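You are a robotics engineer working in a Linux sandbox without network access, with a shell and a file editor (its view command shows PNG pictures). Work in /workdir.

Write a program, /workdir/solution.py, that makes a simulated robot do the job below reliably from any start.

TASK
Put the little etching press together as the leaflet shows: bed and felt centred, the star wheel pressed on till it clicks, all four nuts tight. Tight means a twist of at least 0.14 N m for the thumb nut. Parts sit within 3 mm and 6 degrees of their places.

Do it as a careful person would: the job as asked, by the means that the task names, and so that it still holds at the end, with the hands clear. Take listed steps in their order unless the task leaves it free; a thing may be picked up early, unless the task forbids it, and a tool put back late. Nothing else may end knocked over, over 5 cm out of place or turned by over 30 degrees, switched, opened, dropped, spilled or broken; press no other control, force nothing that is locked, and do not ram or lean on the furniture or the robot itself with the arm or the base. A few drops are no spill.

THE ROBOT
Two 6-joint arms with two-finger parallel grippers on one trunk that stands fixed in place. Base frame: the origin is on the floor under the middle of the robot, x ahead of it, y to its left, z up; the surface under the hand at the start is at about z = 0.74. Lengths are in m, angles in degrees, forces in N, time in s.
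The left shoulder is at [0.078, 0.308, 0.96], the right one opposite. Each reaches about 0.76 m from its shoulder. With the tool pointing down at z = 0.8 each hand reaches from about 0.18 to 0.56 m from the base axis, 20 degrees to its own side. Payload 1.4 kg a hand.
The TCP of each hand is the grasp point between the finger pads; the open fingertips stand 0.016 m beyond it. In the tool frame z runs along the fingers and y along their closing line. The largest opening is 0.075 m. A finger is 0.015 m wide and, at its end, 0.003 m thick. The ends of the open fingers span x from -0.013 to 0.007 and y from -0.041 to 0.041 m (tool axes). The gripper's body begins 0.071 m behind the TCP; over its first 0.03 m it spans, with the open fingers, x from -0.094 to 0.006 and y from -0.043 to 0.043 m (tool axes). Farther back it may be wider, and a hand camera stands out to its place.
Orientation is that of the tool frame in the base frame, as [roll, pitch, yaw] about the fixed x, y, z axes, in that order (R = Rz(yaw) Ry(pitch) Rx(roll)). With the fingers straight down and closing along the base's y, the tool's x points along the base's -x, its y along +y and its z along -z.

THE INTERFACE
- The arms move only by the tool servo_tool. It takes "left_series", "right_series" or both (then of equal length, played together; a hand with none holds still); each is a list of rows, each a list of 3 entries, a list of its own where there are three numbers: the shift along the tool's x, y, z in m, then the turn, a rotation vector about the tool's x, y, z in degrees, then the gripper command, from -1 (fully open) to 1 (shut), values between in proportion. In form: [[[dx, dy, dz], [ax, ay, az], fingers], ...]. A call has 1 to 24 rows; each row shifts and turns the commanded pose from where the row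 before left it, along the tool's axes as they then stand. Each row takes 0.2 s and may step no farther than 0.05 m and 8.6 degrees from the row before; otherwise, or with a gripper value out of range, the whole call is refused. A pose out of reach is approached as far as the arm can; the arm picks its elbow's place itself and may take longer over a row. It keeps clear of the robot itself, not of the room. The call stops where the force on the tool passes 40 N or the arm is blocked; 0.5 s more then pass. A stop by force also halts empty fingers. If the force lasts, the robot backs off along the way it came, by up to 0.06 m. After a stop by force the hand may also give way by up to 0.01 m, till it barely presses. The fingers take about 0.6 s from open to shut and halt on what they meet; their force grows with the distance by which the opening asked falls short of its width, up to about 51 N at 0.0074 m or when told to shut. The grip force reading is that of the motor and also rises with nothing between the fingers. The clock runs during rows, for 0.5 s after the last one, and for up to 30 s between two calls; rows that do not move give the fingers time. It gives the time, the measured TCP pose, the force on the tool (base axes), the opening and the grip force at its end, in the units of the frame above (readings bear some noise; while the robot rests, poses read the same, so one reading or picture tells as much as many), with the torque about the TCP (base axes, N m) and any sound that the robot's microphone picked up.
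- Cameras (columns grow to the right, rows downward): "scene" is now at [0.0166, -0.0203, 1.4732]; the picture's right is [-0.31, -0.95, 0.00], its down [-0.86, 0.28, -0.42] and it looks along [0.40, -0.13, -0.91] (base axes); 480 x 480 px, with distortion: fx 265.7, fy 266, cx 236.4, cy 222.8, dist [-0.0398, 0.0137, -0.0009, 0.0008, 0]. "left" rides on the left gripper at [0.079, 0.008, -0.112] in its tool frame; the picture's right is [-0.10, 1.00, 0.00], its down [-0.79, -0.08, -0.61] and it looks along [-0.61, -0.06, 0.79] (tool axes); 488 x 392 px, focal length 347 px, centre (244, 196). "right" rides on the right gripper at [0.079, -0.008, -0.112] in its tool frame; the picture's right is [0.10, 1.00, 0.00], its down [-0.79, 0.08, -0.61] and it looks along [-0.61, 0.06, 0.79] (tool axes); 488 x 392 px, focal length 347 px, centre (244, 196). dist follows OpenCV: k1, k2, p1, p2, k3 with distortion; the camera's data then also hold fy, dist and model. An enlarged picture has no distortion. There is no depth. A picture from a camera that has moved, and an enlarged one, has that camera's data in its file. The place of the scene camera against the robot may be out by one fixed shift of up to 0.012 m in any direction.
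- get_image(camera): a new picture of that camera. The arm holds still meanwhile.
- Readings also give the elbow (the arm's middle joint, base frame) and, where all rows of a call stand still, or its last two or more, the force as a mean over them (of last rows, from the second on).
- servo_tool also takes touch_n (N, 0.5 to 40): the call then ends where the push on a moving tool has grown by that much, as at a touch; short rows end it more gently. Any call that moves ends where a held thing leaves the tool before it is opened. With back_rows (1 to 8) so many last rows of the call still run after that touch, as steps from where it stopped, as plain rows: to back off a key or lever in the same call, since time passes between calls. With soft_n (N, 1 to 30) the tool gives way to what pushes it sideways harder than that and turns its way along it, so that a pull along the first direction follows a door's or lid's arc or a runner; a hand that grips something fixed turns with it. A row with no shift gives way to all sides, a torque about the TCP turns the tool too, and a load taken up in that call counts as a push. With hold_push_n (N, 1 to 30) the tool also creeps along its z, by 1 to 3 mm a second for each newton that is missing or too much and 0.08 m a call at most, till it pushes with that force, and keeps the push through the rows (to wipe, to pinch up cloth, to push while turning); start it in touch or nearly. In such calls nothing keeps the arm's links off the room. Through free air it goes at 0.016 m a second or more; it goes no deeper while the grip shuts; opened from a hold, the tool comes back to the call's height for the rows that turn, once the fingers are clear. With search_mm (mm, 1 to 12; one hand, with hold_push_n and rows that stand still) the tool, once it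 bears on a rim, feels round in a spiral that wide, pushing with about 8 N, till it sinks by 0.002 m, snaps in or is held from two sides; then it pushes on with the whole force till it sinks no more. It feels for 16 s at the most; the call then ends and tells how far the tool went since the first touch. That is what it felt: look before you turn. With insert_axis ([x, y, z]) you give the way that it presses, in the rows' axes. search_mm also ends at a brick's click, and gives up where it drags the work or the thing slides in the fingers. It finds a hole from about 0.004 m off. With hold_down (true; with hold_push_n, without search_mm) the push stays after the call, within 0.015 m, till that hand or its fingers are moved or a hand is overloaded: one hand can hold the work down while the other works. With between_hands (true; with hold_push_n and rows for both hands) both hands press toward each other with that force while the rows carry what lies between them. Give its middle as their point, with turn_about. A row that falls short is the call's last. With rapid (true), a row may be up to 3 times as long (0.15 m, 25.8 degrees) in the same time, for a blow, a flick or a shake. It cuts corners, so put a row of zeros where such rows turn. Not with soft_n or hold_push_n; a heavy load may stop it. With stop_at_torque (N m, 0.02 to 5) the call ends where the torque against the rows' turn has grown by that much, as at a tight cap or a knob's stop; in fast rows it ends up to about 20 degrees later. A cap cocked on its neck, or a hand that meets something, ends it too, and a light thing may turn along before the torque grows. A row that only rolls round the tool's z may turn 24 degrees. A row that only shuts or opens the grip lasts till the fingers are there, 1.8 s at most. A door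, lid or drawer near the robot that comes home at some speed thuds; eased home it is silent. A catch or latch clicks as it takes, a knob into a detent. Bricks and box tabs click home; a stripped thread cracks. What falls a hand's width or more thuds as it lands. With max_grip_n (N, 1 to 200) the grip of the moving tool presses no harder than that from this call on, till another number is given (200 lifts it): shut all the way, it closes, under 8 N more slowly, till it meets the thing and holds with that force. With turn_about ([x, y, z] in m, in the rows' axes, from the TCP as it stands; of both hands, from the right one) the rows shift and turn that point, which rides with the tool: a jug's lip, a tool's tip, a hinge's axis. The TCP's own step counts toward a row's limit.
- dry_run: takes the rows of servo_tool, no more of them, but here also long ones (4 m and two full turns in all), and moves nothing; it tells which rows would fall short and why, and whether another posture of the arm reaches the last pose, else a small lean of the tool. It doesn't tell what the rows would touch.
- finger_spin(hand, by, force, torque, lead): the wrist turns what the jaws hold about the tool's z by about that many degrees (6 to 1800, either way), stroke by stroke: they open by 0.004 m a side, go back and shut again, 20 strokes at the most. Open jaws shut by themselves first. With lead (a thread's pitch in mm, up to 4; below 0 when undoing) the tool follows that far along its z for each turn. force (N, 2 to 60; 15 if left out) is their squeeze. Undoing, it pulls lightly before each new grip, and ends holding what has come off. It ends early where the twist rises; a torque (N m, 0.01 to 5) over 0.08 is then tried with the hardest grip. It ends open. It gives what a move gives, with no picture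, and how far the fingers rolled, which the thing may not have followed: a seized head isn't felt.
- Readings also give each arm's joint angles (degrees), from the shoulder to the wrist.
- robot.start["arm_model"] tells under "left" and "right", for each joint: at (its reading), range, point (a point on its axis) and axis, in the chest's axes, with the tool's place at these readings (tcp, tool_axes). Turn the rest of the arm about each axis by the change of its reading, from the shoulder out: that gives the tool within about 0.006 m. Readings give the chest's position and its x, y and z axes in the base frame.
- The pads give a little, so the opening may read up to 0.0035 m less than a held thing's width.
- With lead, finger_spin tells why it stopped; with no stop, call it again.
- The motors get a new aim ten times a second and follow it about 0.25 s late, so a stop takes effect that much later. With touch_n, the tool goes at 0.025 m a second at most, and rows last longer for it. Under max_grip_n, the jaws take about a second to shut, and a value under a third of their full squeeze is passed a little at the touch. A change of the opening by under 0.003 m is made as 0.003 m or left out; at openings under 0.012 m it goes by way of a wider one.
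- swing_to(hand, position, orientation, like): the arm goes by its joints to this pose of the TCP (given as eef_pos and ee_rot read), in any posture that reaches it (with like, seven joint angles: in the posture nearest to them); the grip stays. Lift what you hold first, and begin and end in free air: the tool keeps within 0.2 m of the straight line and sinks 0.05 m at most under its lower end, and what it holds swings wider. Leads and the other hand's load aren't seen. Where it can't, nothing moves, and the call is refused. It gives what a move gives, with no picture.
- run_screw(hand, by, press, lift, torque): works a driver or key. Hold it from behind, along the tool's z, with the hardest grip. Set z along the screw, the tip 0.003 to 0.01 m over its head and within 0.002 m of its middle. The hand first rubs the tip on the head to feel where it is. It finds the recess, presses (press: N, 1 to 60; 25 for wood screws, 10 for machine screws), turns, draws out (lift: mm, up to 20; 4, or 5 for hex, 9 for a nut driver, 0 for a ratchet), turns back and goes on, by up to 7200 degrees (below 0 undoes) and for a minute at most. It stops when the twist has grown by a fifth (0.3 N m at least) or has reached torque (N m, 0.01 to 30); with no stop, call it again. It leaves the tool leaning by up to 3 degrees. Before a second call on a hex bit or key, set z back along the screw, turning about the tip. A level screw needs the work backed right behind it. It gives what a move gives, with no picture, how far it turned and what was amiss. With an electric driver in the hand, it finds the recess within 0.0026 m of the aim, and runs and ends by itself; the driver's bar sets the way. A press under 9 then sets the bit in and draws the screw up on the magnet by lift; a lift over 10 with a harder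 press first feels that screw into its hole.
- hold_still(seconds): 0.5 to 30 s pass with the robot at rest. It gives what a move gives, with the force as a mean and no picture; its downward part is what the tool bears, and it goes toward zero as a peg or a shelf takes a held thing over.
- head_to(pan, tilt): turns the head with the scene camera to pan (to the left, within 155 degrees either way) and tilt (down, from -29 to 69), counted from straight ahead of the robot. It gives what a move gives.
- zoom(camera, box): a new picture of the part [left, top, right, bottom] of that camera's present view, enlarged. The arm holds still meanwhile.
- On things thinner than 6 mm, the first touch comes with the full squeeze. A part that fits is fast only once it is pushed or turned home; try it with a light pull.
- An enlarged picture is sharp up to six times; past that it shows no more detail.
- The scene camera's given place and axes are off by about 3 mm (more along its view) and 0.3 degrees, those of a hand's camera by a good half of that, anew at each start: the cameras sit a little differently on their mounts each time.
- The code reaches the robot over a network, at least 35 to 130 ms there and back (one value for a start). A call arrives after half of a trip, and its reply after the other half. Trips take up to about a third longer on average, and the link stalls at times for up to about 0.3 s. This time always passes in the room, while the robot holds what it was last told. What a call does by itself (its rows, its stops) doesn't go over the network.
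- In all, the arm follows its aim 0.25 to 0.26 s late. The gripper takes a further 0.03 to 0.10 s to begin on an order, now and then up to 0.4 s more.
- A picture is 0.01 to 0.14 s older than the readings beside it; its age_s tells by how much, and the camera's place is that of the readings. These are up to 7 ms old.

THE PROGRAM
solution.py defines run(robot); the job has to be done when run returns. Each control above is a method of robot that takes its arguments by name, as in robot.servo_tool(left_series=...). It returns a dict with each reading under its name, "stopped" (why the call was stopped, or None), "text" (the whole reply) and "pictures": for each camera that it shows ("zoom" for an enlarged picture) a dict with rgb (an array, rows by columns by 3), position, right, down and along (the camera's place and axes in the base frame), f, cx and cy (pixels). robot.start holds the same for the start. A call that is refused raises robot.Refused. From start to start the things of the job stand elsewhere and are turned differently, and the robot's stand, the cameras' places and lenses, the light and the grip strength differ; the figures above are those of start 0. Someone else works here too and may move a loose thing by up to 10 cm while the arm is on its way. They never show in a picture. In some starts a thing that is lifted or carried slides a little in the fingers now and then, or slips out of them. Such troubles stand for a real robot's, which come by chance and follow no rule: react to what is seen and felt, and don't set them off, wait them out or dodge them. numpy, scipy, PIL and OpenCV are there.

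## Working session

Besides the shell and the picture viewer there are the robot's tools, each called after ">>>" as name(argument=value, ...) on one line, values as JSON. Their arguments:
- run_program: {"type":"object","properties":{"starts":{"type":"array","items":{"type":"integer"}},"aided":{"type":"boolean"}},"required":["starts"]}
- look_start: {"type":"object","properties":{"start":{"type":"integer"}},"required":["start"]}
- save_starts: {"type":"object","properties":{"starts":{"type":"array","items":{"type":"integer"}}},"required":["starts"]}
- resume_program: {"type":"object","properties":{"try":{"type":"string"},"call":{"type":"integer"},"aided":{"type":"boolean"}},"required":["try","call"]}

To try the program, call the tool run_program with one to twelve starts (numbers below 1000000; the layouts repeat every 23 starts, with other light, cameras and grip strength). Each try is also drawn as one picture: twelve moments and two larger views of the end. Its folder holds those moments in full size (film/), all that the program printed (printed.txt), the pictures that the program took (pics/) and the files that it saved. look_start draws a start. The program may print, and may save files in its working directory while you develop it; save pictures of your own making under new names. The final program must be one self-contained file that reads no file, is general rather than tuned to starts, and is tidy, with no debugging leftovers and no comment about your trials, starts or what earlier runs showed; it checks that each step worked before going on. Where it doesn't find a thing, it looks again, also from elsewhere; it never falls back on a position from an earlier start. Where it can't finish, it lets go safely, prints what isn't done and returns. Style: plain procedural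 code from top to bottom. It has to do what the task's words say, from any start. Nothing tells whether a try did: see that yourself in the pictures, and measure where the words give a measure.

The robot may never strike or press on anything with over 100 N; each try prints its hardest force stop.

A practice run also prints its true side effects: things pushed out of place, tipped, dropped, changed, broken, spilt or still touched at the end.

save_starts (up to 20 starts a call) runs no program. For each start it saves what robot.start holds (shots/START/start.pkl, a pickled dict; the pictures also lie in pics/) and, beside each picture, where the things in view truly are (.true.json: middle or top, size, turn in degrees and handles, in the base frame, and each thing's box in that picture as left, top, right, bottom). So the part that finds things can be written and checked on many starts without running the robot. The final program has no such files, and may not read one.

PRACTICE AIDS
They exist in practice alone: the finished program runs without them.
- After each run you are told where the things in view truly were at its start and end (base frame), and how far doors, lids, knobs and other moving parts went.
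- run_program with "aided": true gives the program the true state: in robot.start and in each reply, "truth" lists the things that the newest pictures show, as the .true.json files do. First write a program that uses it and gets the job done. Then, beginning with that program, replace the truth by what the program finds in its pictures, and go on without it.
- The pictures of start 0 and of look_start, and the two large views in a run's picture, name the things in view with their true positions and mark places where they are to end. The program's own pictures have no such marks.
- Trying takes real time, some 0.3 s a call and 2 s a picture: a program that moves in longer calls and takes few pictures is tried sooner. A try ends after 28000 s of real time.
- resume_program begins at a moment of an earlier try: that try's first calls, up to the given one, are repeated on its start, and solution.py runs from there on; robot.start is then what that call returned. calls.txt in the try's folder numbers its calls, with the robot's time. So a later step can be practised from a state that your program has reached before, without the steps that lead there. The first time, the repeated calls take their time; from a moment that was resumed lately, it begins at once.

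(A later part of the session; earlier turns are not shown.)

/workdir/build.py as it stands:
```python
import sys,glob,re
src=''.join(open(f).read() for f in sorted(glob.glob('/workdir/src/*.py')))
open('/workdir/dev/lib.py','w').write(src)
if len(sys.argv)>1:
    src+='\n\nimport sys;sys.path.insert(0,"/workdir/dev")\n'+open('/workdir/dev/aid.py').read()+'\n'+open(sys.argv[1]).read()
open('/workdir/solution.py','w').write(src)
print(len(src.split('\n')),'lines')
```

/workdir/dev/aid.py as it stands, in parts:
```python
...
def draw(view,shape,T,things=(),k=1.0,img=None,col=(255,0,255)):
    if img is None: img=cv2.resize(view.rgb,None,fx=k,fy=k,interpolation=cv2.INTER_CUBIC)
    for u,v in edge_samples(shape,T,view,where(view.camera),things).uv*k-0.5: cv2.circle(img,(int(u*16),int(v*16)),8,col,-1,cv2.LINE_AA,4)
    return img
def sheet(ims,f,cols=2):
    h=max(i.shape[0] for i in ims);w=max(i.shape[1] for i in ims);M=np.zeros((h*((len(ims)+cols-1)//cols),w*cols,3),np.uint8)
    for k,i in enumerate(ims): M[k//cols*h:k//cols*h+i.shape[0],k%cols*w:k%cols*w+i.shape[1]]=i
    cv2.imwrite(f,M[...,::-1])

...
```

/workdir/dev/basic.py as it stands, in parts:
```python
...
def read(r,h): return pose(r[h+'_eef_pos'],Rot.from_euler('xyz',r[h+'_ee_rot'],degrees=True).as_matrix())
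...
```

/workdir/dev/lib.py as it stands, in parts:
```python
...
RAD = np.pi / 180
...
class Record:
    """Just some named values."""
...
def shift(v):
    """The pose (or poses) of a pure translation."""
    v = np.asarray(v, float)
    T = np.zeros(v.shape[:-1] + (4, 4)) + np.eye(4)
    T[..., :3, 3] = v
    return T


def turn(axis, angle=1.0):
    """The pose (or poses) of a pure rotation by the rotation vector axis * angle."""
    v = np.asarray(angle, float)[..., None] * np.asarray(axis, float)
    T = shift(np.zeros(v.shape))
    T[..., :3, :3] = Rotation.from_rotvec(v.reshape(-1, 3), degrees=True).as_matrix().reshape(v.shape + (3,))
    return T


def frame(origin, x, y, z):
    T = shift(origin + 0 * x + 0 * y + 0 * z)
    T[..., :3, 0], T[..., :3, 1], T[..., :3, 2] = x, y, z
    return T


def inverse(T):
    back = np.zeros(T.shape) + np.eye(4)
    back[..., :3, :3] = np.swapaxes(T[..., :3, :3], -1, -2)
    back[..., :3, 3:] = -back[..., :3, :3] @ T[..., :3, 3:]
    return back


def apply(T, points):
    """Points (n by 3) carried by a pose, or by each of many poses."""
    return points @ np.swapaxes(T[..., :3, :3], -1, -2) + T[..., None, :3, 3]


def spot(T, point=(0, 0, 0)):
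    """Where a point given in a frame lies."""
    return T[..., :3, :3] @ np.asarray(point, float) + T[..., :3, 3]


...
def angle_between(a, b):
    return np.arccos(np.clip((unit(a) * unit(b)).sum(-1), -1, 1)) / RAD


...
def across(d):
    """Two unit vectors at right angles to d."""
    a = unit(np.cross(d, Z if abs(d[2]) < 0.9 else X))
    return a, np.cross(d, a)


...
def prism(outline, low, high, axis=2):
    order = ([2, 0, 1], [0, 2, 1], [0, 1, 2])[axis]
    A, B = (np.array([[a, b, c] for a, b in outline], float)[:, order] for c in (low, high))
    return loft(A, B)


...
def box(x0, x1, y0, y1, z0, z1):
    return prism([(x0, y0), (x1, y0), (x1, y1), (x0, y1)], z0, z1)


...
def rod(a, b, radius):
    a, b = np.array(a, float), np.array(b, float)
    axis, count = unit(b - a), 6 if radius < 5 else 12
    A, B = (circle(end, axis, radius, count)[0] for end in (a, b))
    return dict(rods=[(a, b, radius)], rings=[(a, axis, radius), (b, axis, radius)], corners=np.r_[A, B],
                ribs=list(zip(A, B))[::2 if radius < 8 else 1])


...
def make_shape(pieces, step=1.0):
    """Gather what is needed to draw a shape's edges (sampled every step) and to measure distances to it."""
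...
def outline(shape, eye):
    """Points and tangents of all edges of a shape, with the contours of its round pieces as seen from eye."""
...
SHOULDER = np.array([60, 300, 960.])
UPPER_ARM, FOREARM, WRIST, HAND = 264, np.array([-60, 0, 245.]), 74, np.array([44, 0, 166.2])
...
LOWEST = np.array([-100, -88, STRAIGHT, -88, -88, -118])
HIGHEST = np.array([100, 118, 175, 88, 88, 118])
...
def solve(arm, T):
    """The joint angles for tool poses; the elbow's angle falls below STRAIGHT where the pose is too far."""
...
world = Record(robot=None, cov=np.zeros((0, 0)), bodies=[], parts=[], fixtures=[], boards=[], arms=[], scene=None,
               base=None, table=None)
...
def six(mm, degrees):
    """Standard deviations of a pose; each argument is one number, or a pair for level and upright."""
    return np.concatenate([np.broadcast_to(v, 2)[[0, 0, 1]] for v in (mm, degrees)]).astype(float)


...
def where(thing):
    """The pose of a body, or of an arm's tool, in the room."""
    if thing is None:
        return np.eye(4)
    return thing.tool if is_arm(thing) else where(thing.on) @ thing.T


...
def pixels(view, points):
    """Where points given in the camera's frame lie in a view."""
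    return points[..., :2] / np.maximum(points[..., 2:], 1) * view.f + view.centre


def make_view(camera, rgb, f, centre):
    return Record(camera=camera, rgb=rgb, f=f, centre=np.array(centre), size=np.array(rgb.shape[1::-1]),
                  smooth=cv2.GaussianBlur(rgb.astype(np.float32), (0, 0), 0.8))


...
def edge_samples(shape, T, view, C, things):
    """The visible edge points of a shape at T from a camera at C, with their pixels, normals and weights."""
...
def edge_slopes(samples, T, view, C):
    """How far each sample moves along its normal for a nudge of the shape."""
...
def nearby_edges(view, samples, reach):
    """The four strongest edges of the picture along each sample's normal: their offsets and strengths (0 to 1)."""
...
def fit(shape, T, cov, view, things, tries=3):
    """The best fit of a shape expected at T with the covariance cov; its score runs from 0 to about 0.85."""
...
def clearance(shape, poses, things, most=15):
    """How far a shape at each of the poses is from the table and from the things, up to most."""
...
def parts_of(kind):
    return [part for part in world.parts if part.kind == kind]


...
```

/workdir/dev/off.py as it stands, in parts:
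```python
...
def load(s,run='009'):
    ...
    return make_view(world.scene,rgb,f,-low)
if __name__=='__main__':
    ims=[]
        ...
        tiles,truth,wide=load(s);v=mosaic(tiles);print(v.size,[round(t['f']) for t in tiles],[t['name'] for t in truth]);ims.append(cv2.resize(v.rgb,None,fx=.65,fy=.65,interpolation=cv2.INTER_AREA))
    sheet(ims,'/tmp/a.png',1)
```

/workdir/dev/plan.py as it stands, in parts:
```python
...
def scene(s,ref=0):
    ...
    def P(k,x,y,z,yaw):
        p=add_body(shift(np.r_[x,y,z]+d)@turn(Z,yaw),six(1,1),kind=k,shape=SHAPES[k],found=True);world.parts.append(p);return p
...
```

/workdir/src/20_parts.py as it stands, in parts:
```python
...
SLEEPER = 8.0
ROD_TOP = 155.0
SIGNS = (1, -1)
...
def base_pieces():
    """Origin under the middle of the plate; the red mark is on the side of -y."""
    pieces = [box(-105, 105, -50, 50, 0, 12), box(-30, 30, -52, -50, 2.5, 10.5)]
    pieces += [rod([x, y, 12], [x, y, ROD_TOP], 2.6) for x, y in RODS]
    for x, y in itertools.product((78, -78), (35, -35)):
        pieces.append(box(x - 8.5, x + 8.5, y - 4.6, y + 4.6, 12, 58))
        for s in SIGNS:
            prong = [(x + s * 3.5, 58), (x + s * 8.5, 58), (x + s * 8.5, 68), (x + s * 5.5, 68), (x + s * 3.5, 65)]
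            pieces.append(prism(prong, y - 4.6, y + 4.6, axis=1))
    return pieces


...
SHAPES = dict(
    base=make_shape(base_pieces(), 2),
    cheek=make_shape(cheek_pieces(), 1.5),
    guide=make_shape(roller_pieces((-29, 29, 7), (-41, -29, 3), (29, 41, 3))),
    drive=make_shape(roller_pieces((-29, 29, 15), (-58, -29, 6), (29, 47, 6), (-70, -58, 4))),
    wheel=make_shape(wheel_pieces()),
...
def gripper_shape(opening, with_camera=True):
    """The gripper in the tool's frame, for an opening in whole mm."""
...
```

```bash
cd /workdir/dev && cat > insp.py <<'E'
from off import *
V=pickle.load(open('/workdir/runs/016_start0/views.pkl','rb'))
def getview(i):
    k,rgb,f,c,M,name,op,CT=V[i]
    cam=Record(T=np.eye(4),on=None,name=name)
    v=make_view(cam,rgb,f,c);things=[(gripper_shape(round(op),False),inverse(CT),-.6)]
    return k,v,M,things
def refit(shape,v,M,things):
    f=fit(shape,M,np.diag(six(2,2)**2),v,things)
    return fit(shape,f.T,np.diag(six(1,1)**2),v,things) if f.score else f
if __name__=='__main__':
    ims=[]
    for i in range(len(V)):
        k,v,M,th=getview(i)
        if k not in sys.argv[1:]: continue
        f=refit(SHAPES[k],v,M,th);im=draw(v,SHAPES[k],f.T if f.score else M,th,1.3);cv2.putText(im,f'{i} {k} {f.score:.2f}',(4,16),0,.55,(255,255,0),2);ims.append(im)
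    sheet(ims,'/tmp/a.png',3 if len(ims)>4 else 2)
E
python3 insp.py nut block top drive; python3 -c "
import pickle;print([(i,v[0]) for i,v in enumerate(pickle.load(open('/workdir/runs/016_start0/views.pkl','rb')))])"
```

```text
[(0, 'cheek'), (1, 'cheek'), (2, 'bridge'), (3, 'bridge'), (4, 'guide'), (5, 'guide'), (6, 'block'), (7, 'block'), (8, 'nut'), (9, 'nut'), (10, 'base'), (11, 'base'), (12, 'base'), (13, 'base'), (14, 'base'), (15, 'base'), (16, 'bed'), (17, 'bed'), (18, 'felt'), (19, 'felt'), (20, 'drive'), (21, 'drive'), (22, 'top'), (23, 'top'), (24, 'wheel'), (25, 'wheel'), (26, 'base'), (27, 'base'), (28, 'base'), (29, 'base'), (30, 'base'), (31, 'base')]
```

View /tmp/a.png

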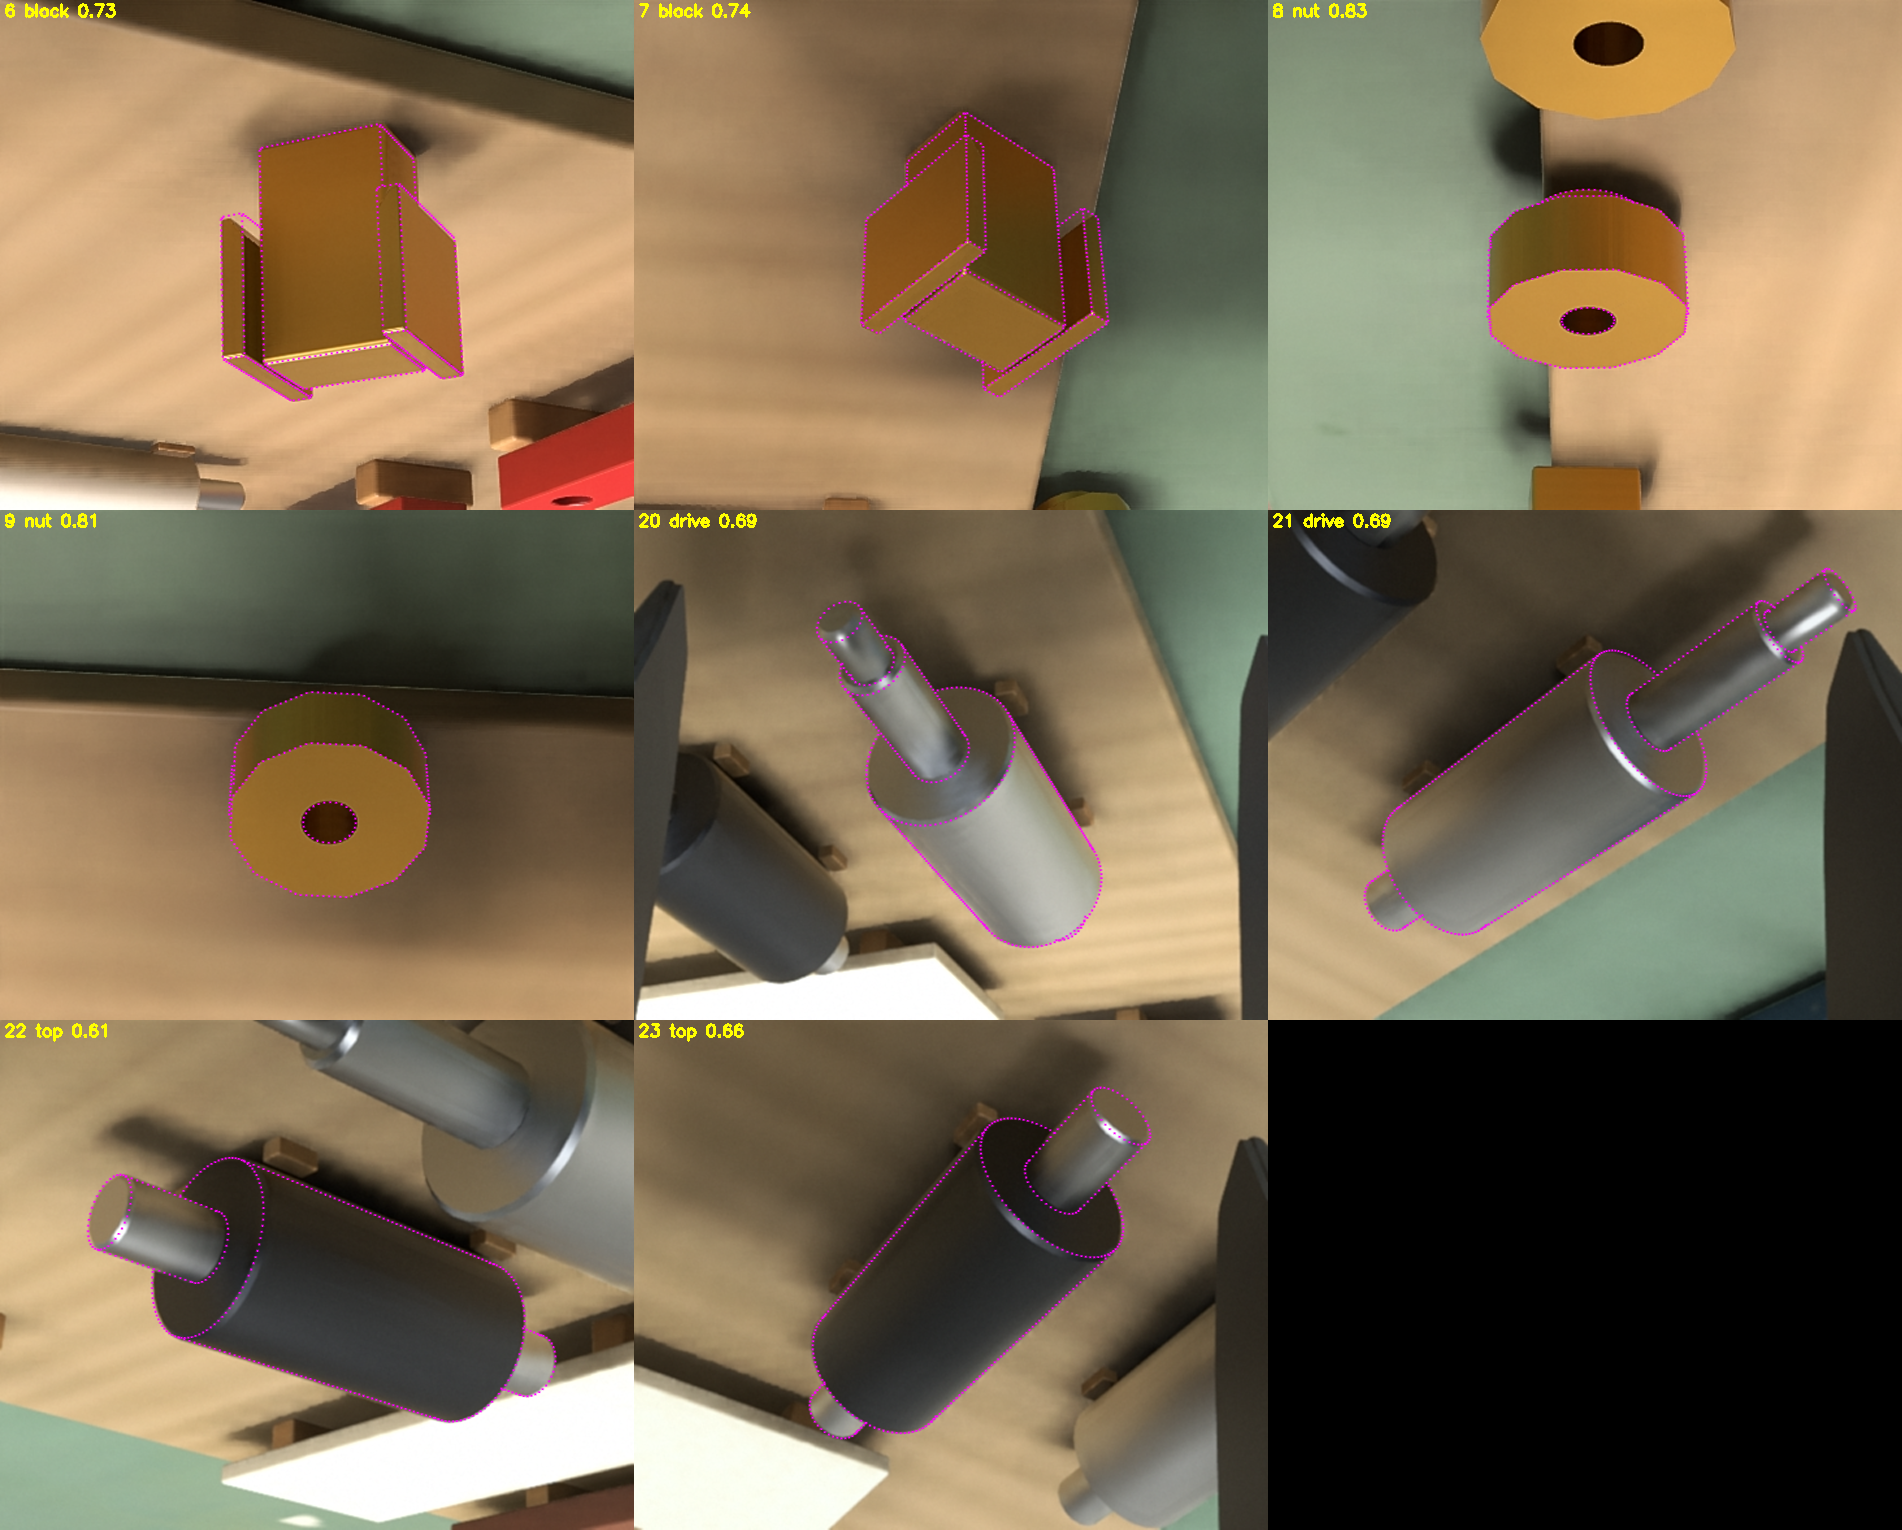

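```bash
cd /workdir/dev && cat > /tmp/n.py <<'E'
import sys;sys.path.insert(0,'/workdir/dev')
from insp import *
ims=[]
for i in map(int,sys.argv[1:]):
    k,v,M,th=getview(i)
    f=refit(SHAPES[k],v,M,th);im=draw(v,SHAPES[k],f.T if f.score else M,th,1.3);cv2.putText(im,f'{i} {k} {f.score:.2f}',(4,16),0,.55,(255,255,0),2);ims.append(im)
sheet(ims,'/tmp/a.png',3)
E
python3 /tmp/n.py 0 1 4 11 26 27 28 31 24
```

```text
(no output)
```

View /tmp/a.png

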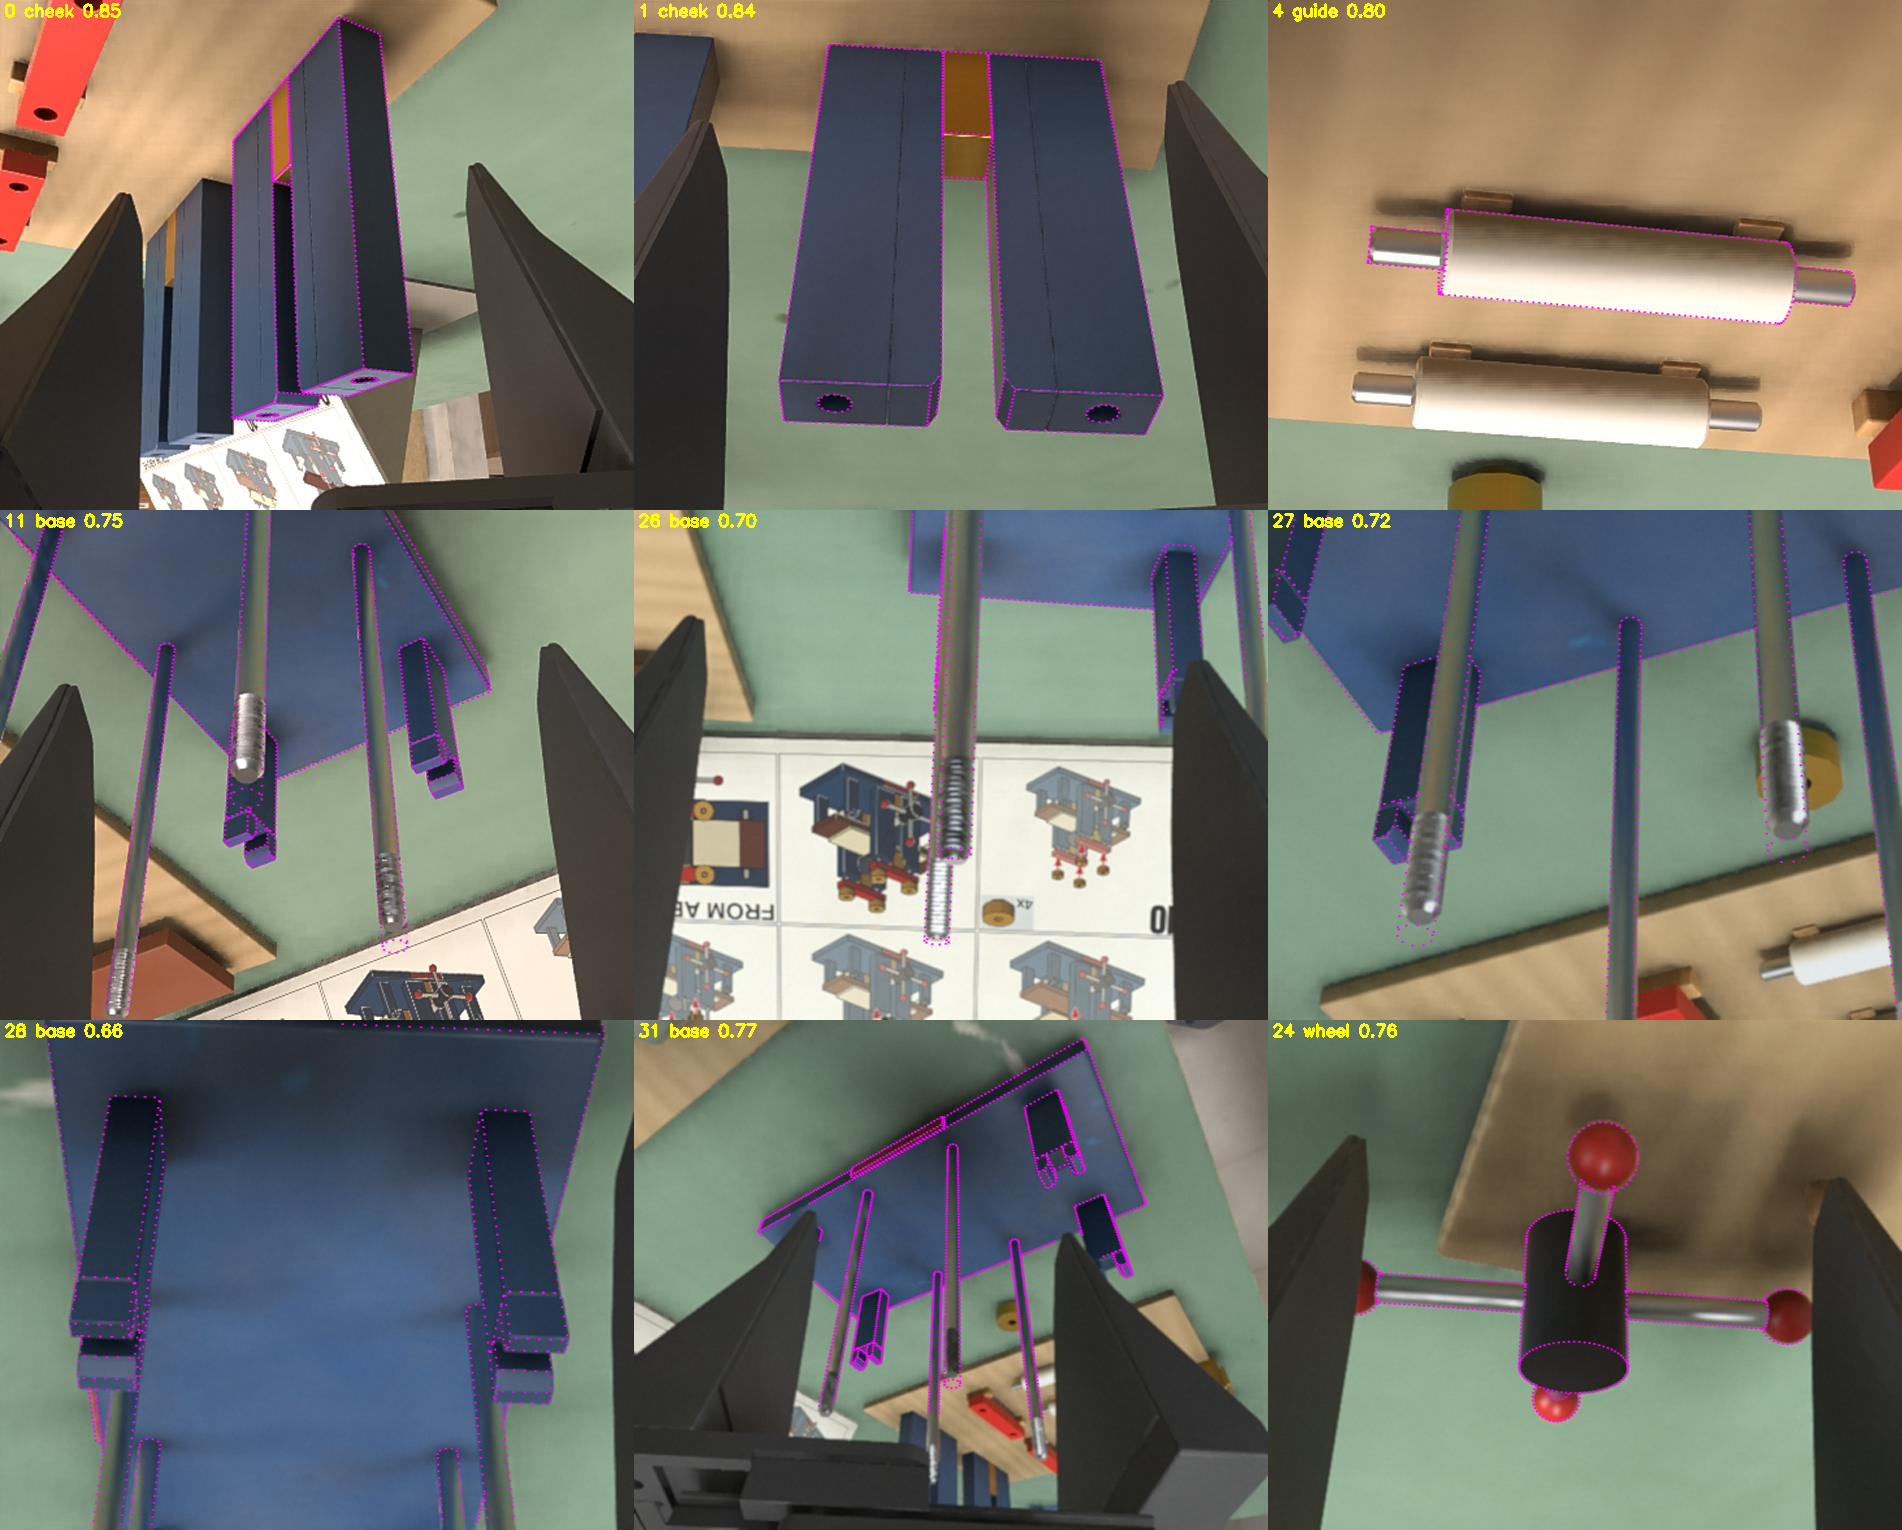

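```bash
cd /workdir/dev && cat > pfit.py <<'E'
from insp import *
def pfit(build,p0,idx,step,fixed=(),iters=8):
    names=list(p0);p=np.array([p0[n] for n in names],float)+0.013
    mk=lambda p:make_shape(build(**dict(zip(names,p))),step)
    G=[getview(i) for i in idx];Ms=[g[2] for g in G]
    for it in range(iters):
        S=mk(p);Sd=[mk(p+1e-3*e) for e in np.eye(len(p))]
        A=np.diag([1e5 if n in fixed else 1/3**2 for n in names]);b=A@(np.array([p0[n] for n in names])-p);sc=[]
        width=[4,3,2,2,1.5,1,1,1,1,1,1,1][it]
        for j,(k,v,_,th) in enumerate(G):
            f=refit(S,v,Ms[j],th)
            if f.score<.5: sc.append(0);continue
            M=Ms[j]=f.T;sc.append(f.score)
            eye=spot(inverse(M));s=edge_samples(S,M,v,np.eye(4),th);P=outline(S,eye)[0]
            from scipy.spatial import cKDTree
            ii=cKDTree(P).query(s.points)[1]
            D=[]
            for Q in Sd:
                P2=outline(Q,eye)[0]
                D.append(((pixels(v,apply(M,P2[ii]))-s.uv)*s.normals).sum(1)*1e3 if len(P2)==len(P) else 0*ii)
            J=np.c_[edge_slopes(s,M,v,np.eye(4))[0],np.array(D).T]
            o,st=nearby_edges(v,s,12);sh=st*np.exp(-.5*(o/width)**2);sh/=sh.sum(1,keepdims=True)+.15
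            I=J.T@(J*(sh.sum(1)*s.weights)[:,None]);g=J.T@((sh*o).sum(1)*s.weights)
            K=I[6:,:6]@np.linalg.inv(I[:6,:6]+1e-3*np.eye(6));A+=I[6:,6:]-K@I[:6,6:];b+=g[6:]-K@g[:6]
        p+=np.linalg.solve(A,b)
    print(np.round(sc,2),np.mean(sc).round(3));print(', '.join(f'{n}={x:.2f}±{e:.2f}' for n,x,e in zip(names,p,np.sqrt(np.diag(np.linalg.inv(A))))))
    ims=[draw(g[1],mk(p),M,g[3],1.3) for g,M in zip(G,Ms)];return ims
def base(L,W,H,B,rx,ry,rr,top,px,py,a,b,h1,h2,h3,s,s2):
    pieces=[box(-L,L,-W,W,B,H),box(-30,30,-52,-W,2.5,10.5)]
    pieces+=[rod([x*rx,y*ry,H],[x*rx,y*ry,top],rr) for x in SIGNS for y in SIGNS]
    for x,y in itertools.product((px,-px),(py,-py)):
        pieces.append(box(x-a,x+a,y-b,y+b,H,h1))
        for q in SIGNS: pieces.append(prism([(x+q*s,h1),(x+q*a,h1),(x+q*a,h2),(x+q*s2,h2),(x+q*s,h3)],y-b,y+b,axis=1))
    return pieces
if __name__=='__main__':
    ims=pfit(base,dict(L=105,W=50,H=12,B=0,rx=28,ry=38,rr=2.6,top=151,px=78,py=35,a=8.5,b=4.6,h1=58,h2=68,h3=65,s=3.5,s2=5.5),[11,13,14,15,26,27,28,29,30,31],2,('H','rx','ry'))
    sheet([ims[i] for i in (0,2,3,4,5,9)],'/tmp/a.png',3)
E
time python3 pfit.py
```

```text
[0.79 0.81 0.76 0.78 0.78 0.76 0.78 0.71 0.75 0.78] 0.77
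L=104.30±0.04, W=50.34±0.02, H=12.00±0.00, B=0.09±0.06, rx=28.00±0.00, ry=38.00±0.00, rr=2.73±0.01, top=150.11±0.12, px=77.96±0.03, py=34.98±0.01, a=8.50±3.00, b=4.87±0.01, h1=58.91±0.05, h2=68.16±0.05, h3=64.98±0.07, s=3.51±0.03, s2=5.50±3.00
real	0m29.816s
user	0m45.608s
sys	0m1.658s
```

View /tmp/a.png

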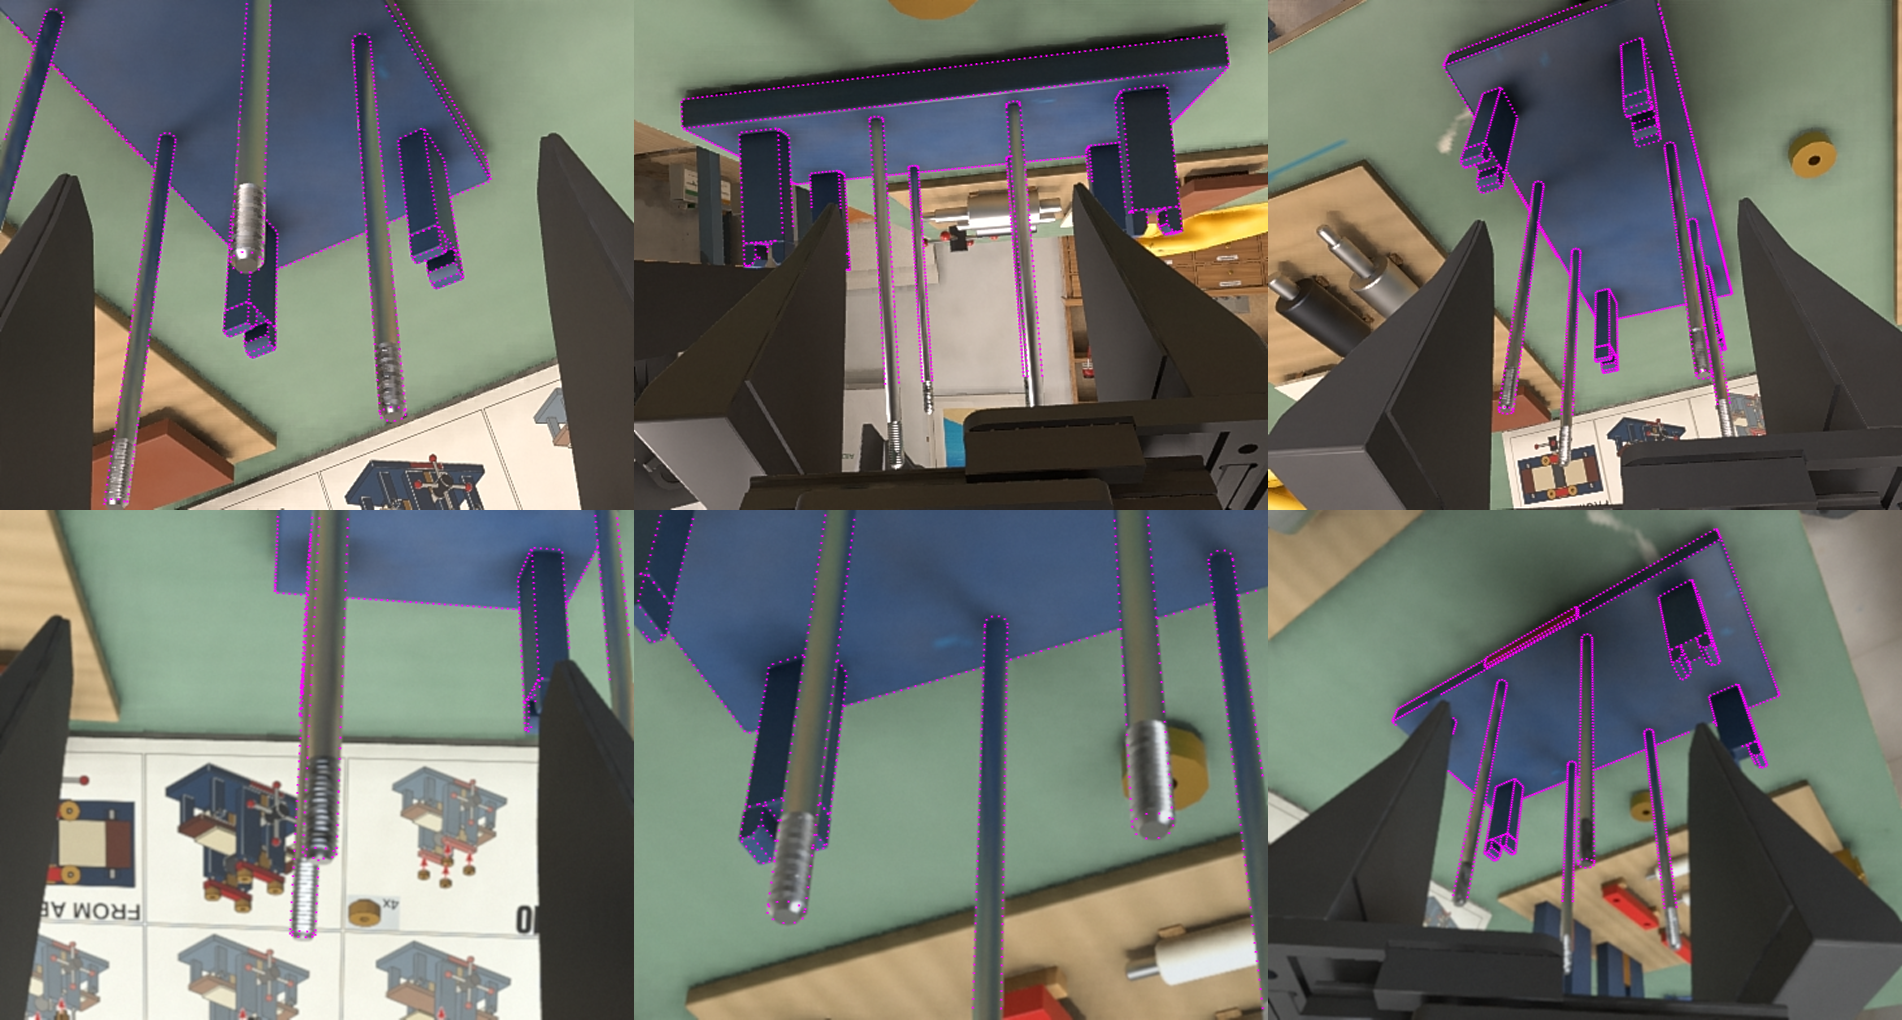

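```bash
cd /workdir && python3 - <<'E'
p='src/20_parts.py';s=open(p).read()
s=s.replace("ROD_TOP = 155.0","ROD_TOP = 151.0").replace("[x, y, ROD_TOP], 2.6)","[x, y, ROD_TOP - 0.5], 2.73)").replace("box(-105, 105, -50, 50, 0, 12), box(-30, 30, -52, -50, 2.5, 10.5)","box(-104.5, 104.5, -50.2, 50.2, 0, 12), box(-30, 30, -52, -50.2, 2.5, 10.5)")
s=s.replace("y - 4.6, y + 4.6","y - 4.9, y + 4.9").replace("12, 58))","12, 58.5))").replace("3.5, 58), (x + s * 8.5, 58)","3.5, 58.5), (x + s * 8.5, 58.5)")
open(p,'w').write(s)
E
python3 build.py dev/x_nut.py; cd dev; python3 - <<'E'
import json,glob,numpy as np
for s in range(20):
    L={}
    for f in glob.glob(f'/workdir/shots/{s}/**/*.true.json',recursive=True):
        t=json.load(open(f))
        for x in (t if isinstance(t,list) else t.get('things')): L[x['name'],tuple(x['centre'])]=x
    g=lambda n:' '.join(f"({x['centre'][0]*1000:.0f},{x['centre'][1]*1000:.0f} {x['yaw']:.0f}"+(f" t{x['tilt']}" if x['tilt'] else '')+")" for x in L.values() if x['name']==n)
    print(s,'base',g('press base'),'bed',g('press bed'),'felt',g('press felt'),'top',g('black top roller'),'whl',g('star wheel'),'blk',g('pressure block'),'br',g('bridge bar'))
E
python3 /tmp/n.py 16 17 18 19 2 3
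```

```text
1809 lines
0 base (382,-159 -4) bed (560,-415 -93) felt (476,-441 -93) top (389,-389 -93 t90) whl (321,-507 99) blk (381,218 144) (295,95 -94) br (475,170 -90) (475,60 -90)
1 base (460,-132 -164) bed (541,-360 -93) felt (457,-386 -93) top (370,-334 -93 t90) whl (346,-420 -48) blk (418,247 62) (379,194 -86) br (475,220 -90) (475,110 -90)
2 base (562,9 54) bed (652,-265 -90) felt (570,-295 -90) top (480,-248 -90 t90) whl (460,-358 162) blk (495,350 -90) (495,290 -90) br (575,320 -90) (575,210 -90)
3 base (511,103 -76) bed (646,-157 -92) felt (563,-185 -92) top  whl (452,-222 -47) blk (507,426 -23) (360,406 -105 t90) br (575,420 -90) (575,310 -90)
4 base (581,61 -132) bed (652,-207 -92) felt (569,-235 -92) top (481,-185 -92 t90) whl (439,-288 -73) blk (519,424 149) (459,378 106) br (575,370 -90) (575,260 -90)
5 base (474,-121 30) bed (549,-354 -90) felt (467,-385 -90) top (377,-337 -90 t90) whl (357,-425 -45) blk (395,250 -90) (282,232 -176) br (475,220 -90) (475,110 -90)
6 base (538,-57 -84) bed (652,-315 -90) felt (570,-345 -90) top (480,-298 -90 t90) whl (419,-397 168) blk (533,282 -109) (530,242 127) br (575,270 -90) (429,145 97)
7 base (507,-112 97) bed (588,-361 -88) felt (507,-394 -88) top (416,-350 -88 t90) whl (399,-438 -43) blk (445,250 -90) (305,70 173 t90) br (525,220 -90) (525,110 -90)
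8 base (531,-79 -10) bed (636,-303 -89) felt (555,-335 -89) top (464,-289 -89 t90) whl (446,-377 -44) blk (528,291 86) (414,256 -27) br (575,270 -90) (575,160 -90)
9 base (553,27 90) bed (652,-215 -90) felt (570,-245 -90) top (480,-198 -90 t90) whl (460,-285 -45) blk (495,400 -90) (457,420 176) br (546,410 111) (575,260 -90)
10 base (542,-53 -102) bed (652,-315 -90) felt (570,-345 -90) top (480,-298 -90 t90) whl (460,-385 -45) blk (505,310 -103) (515,221 -2) br (549,301 -113 t90) (575,160 -90)
11 base (552,45 74) bed (652,-215 -90) felt (570,-245 -90) top (480,-196 -90 t90) whl (473,-292 -5) blk (495,400 -90) (510,318 17) br (568,359 -150 t90) (575,260 -90)
12 base (456,-107 -142) bed (547,-365 -91) felt (464,-394 -91) top (376,-344 -91 t90) whl (319,-434 94) blk (375,274 28) (395,190 -90) br (475,220 -90) (284,159 -177 t12)
13 base (534,-55 -80) bed (588,-315 -92) felt (505,-342 -92) top (416,-292 -92 t90) whl (394,-378 -47) blk (434,291 -87) (347,165 135) br (515,265 -87) (505,342 -178)
14 base (572,-60 -155) bed (646,-308 -88) felt (564,-341 -88) top (473,-296 -88 t90) whl (456,-384 -43) blk (500,273 -103) (382,235 -177) br (574,294 -150 t16) (575,160 -90)
15 base (577,12 -169) bed (652,-215 -90) felt (570,-245 -90) top (480,-198 -90 t90) whl (411,-319 48) blk (544,411 -125) (453,348 180) br (528,352 12) (575,260 -90)
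16 base (548,49 7) bed (704,-264 -91) felt (621,-292 -91) top  whl (495,-342 -101) blk (564,341 -100) (513,280 -79) br (606,331 -85 t34) (625,210 -90)
17 base (485,-163 0) bed (602,-365 -90) felt (520,-395 -90) top (430,-348 -90 t90) whl (387,-454 66) blk (480,245 -10) (411,235 22) br (525,220 -90) (525,110 -90)
18 base (543,81 -179) bed (649,-215 -91) felt (566,-243 -91) top (477,-194 -91 t90) whl (455,-280 -46) blk (504,417 -28) (495,340 -90) br (575,370 -90) (575,260 -90)
19 base (513,97 -103) bed (636,-153 -89) felt (554,-184 -89) top (463,-137 -89 t90) whl (434,-242 26) blk (524,472 38) (470,411 118) br (575,420 -90) (575,310 -90)
```

View /tmp/a.png

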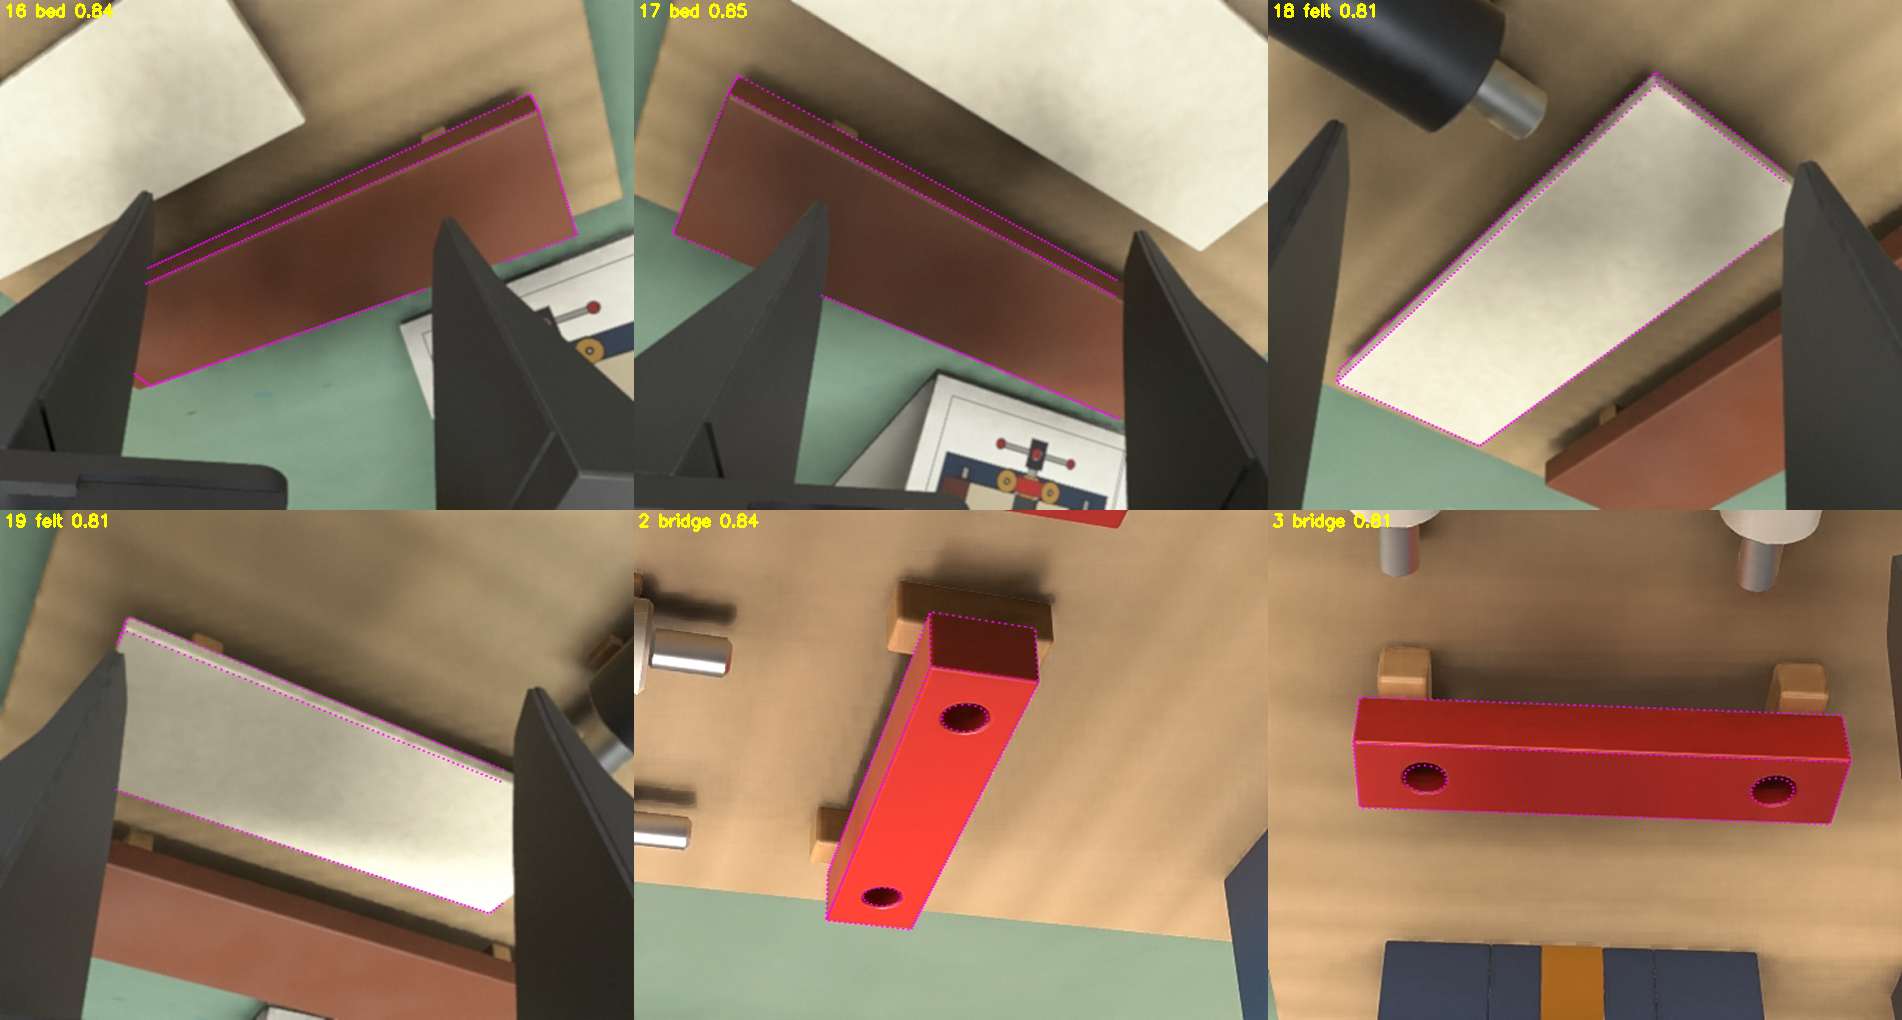

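```bash
cd /workdir/dev && cat > /tmp/n.py <<'E'
import sys;sys.path.insert(0,'/workdir/dev')
from plan import *
scene(10);arm=world.arms[1]
bed=parts_of('bed')[0];felt=parts_of('felt')[0]
def slack(T):
    w=spot(T,-HAND)-SHOULDER*[1,arm.side,1];h=np.arctan2(w[...,1],w[...,0])/RAD;M=turn(Z,-h)@T;p=np.arctan2(M[...,0,2],M[...,2,2])
    return 516.2-np.hypot(np.hypot(w[...,0],w[...,1])-20-WRIST*np.sin(p),w[...,2]-WRIST*np.cos(p))
for bx,by in ((652,-315),(652,-265),(652,-215),(646,-157),(704,-264)):
  T=shift([bx,by,762])@turn(Z,90);F=T@shift([-30,82,-2.5])
  things=[(make_shape([box(-400,400,-400,400,0,9)],50),shift([bx,by,740])),(felt.shape,F)]
  print(bx,by)
  for th in (0,6,10,13):
    row=[]
    for psi in (0,10,20):
      best=(-99,)
      for x,sp,st in itertools.product((-88,-55,0,55,72,88),(1,-1),(1,-1)):
        axis=(turn(Z,psi*sp)@turn(X,th*st))[:3,1];a=across(axis)[0]
        w=(56*np.cos(th*RAD)+10*np.sin(th*RAD))/np.cos(psi*RAD)+14*np.tan(psi*RAD)
        ar=frame(np.array([x,0,0.]),a,axis,np.cross(a,axis))@turn(Y,np.arange(0,360,10));ar=np.concatenate([ar,ar@turn(Z,180)])
        ar=ar[ar[:,2,2]<-.4]
        for eng in (4,):
          # lowest corner of the higher fingertip is eng under the top
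          tips=np.array([[xx,s*w/2,16] for s in SIGNS for xx in (-5,7)]);P=apply(ar,tips)
          hi=P[...,2].reshape(-1,2,2).min(2).max(1);mid=P.mean(1)
          G=shift(np.c_[x-mid[:,0],-mid[:,1],5-eng-hi])@ar
          t=T@G;u=solve(arm,t);ok=(np.minimum(u-LOWEST,HIGHEST-u)[:,[0,1,3,4,5]].min(1)>3)
          t=t[ok]
          if not len(t): continue
          room=clearance(gripper_shape(int(min(w+7,75))),t,things,5);s=np.where(room>.5,slack(t),-99);i=s.argmax()
          best=max(best,(round(s[i]),x,psi*sp,round(angle_between(t[i,:3,2],-Z)),round(room[i],1)))
      row.append(str(tuple(map(float,best))).replace('.0',''))
    print('  tilt',th,*row)
E
python3 /tmp/n.py
```

```text
652 -315
  tilt 0 (-99,) (-99, 88, -10, 60, -18.6) (9, -88, 20, 50, 5)
  tilt 6 (-99,) (0, -88, 10, 50, 5) (30, -88, 20, 50, 5)
  tilt 10 (-13, 88, 0, 31, 3) (15, -88, 10, 51, 2) (44, -88, 20, 51, 1)
  tilt 13 (-99, 88, 0, 51, 0) (-99, 88, 10, 24, 0) (-99, 88, 20, 61, -39.7)
652 -265
  tilt 0 (-99,) (-21, 88, -10, 50, 5) (11, 88, -20, 50, 5)
  tilt 6 (-99, 88, 0, 60, -27.7) (2, 88, -10, 50, 2) (32, 88, -20, 50, 2)
  tilt 10 (-12, 88, 0, 41, 3) (13, 55, -10, 51, 2) (38, -88, 20, 51, 1)
  tilt 13 (-99, 88, 0, 61, -9.8) (-99, 88, 10, 32, 0) (-99, 88, 20, 61, -39.7)
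652 -215
  tilt 0 (-99, 88, 0, 60, -18.6) (-17, 88, -10, 50, 5) (13, 72, -20, 50, 5)
  tilt 6 (-99, 88, 0, 60, -27.7) (5, 88, -10, 50, 2) (33, 72, -20, 50, 2)
  tilt 10 (-12, 88, 0, 51, 3) (19, 55, -10, 51, 2) (43, 0, -20, 51, 1)
  tilt 13 (-99, 88, 0, 61, -9.8) (-99, 88, 10, 61, -38.6) (-99, 88, -20, 61, -10.8)
646 -157
  tilt 0 (-99, 88, 0, 50, 0) (-12, 55, -10, 50, 5) (18, 0, -20, 50, 5)
  tilt 6 (-21, 55, 0, 50, 5) (10, 55, -10, 50, 5) (39, 0, -20, 50, 5)
  tilt 10 (-6, 72, 0, 51, 3) (25, 0, -10, 51, 2) (52, 0, -20, 51, 1)
  tilt 13 (-99, 88, 0, 61, -9.8) (-99, 88, 10, 42, 0) (-99, 88, -20, 61, -10.8)
704 -264
  tilt 0 (-99, 88, 0, 50, 0) (-99, 88, -10, 50, 0) (-99, 88, 20, 60, -18.6)
  tilt 6 (-99, 88, 0, 60, -27.7) (-99, 88, 10, 60, -28.1) (-20, 88, -20, 50, 2)
  tilt 10 (-99, 88, 0, 61, -33.6) (-99, 88, 10, 61, -34.2) (-14, -88, 20, 51, 1)
  tilt 13 (-99, 88, 0, 61, -37.7) (-99, 88, 10, 61, -10.2) (-99, 88, 20, 61, -39.7)
```

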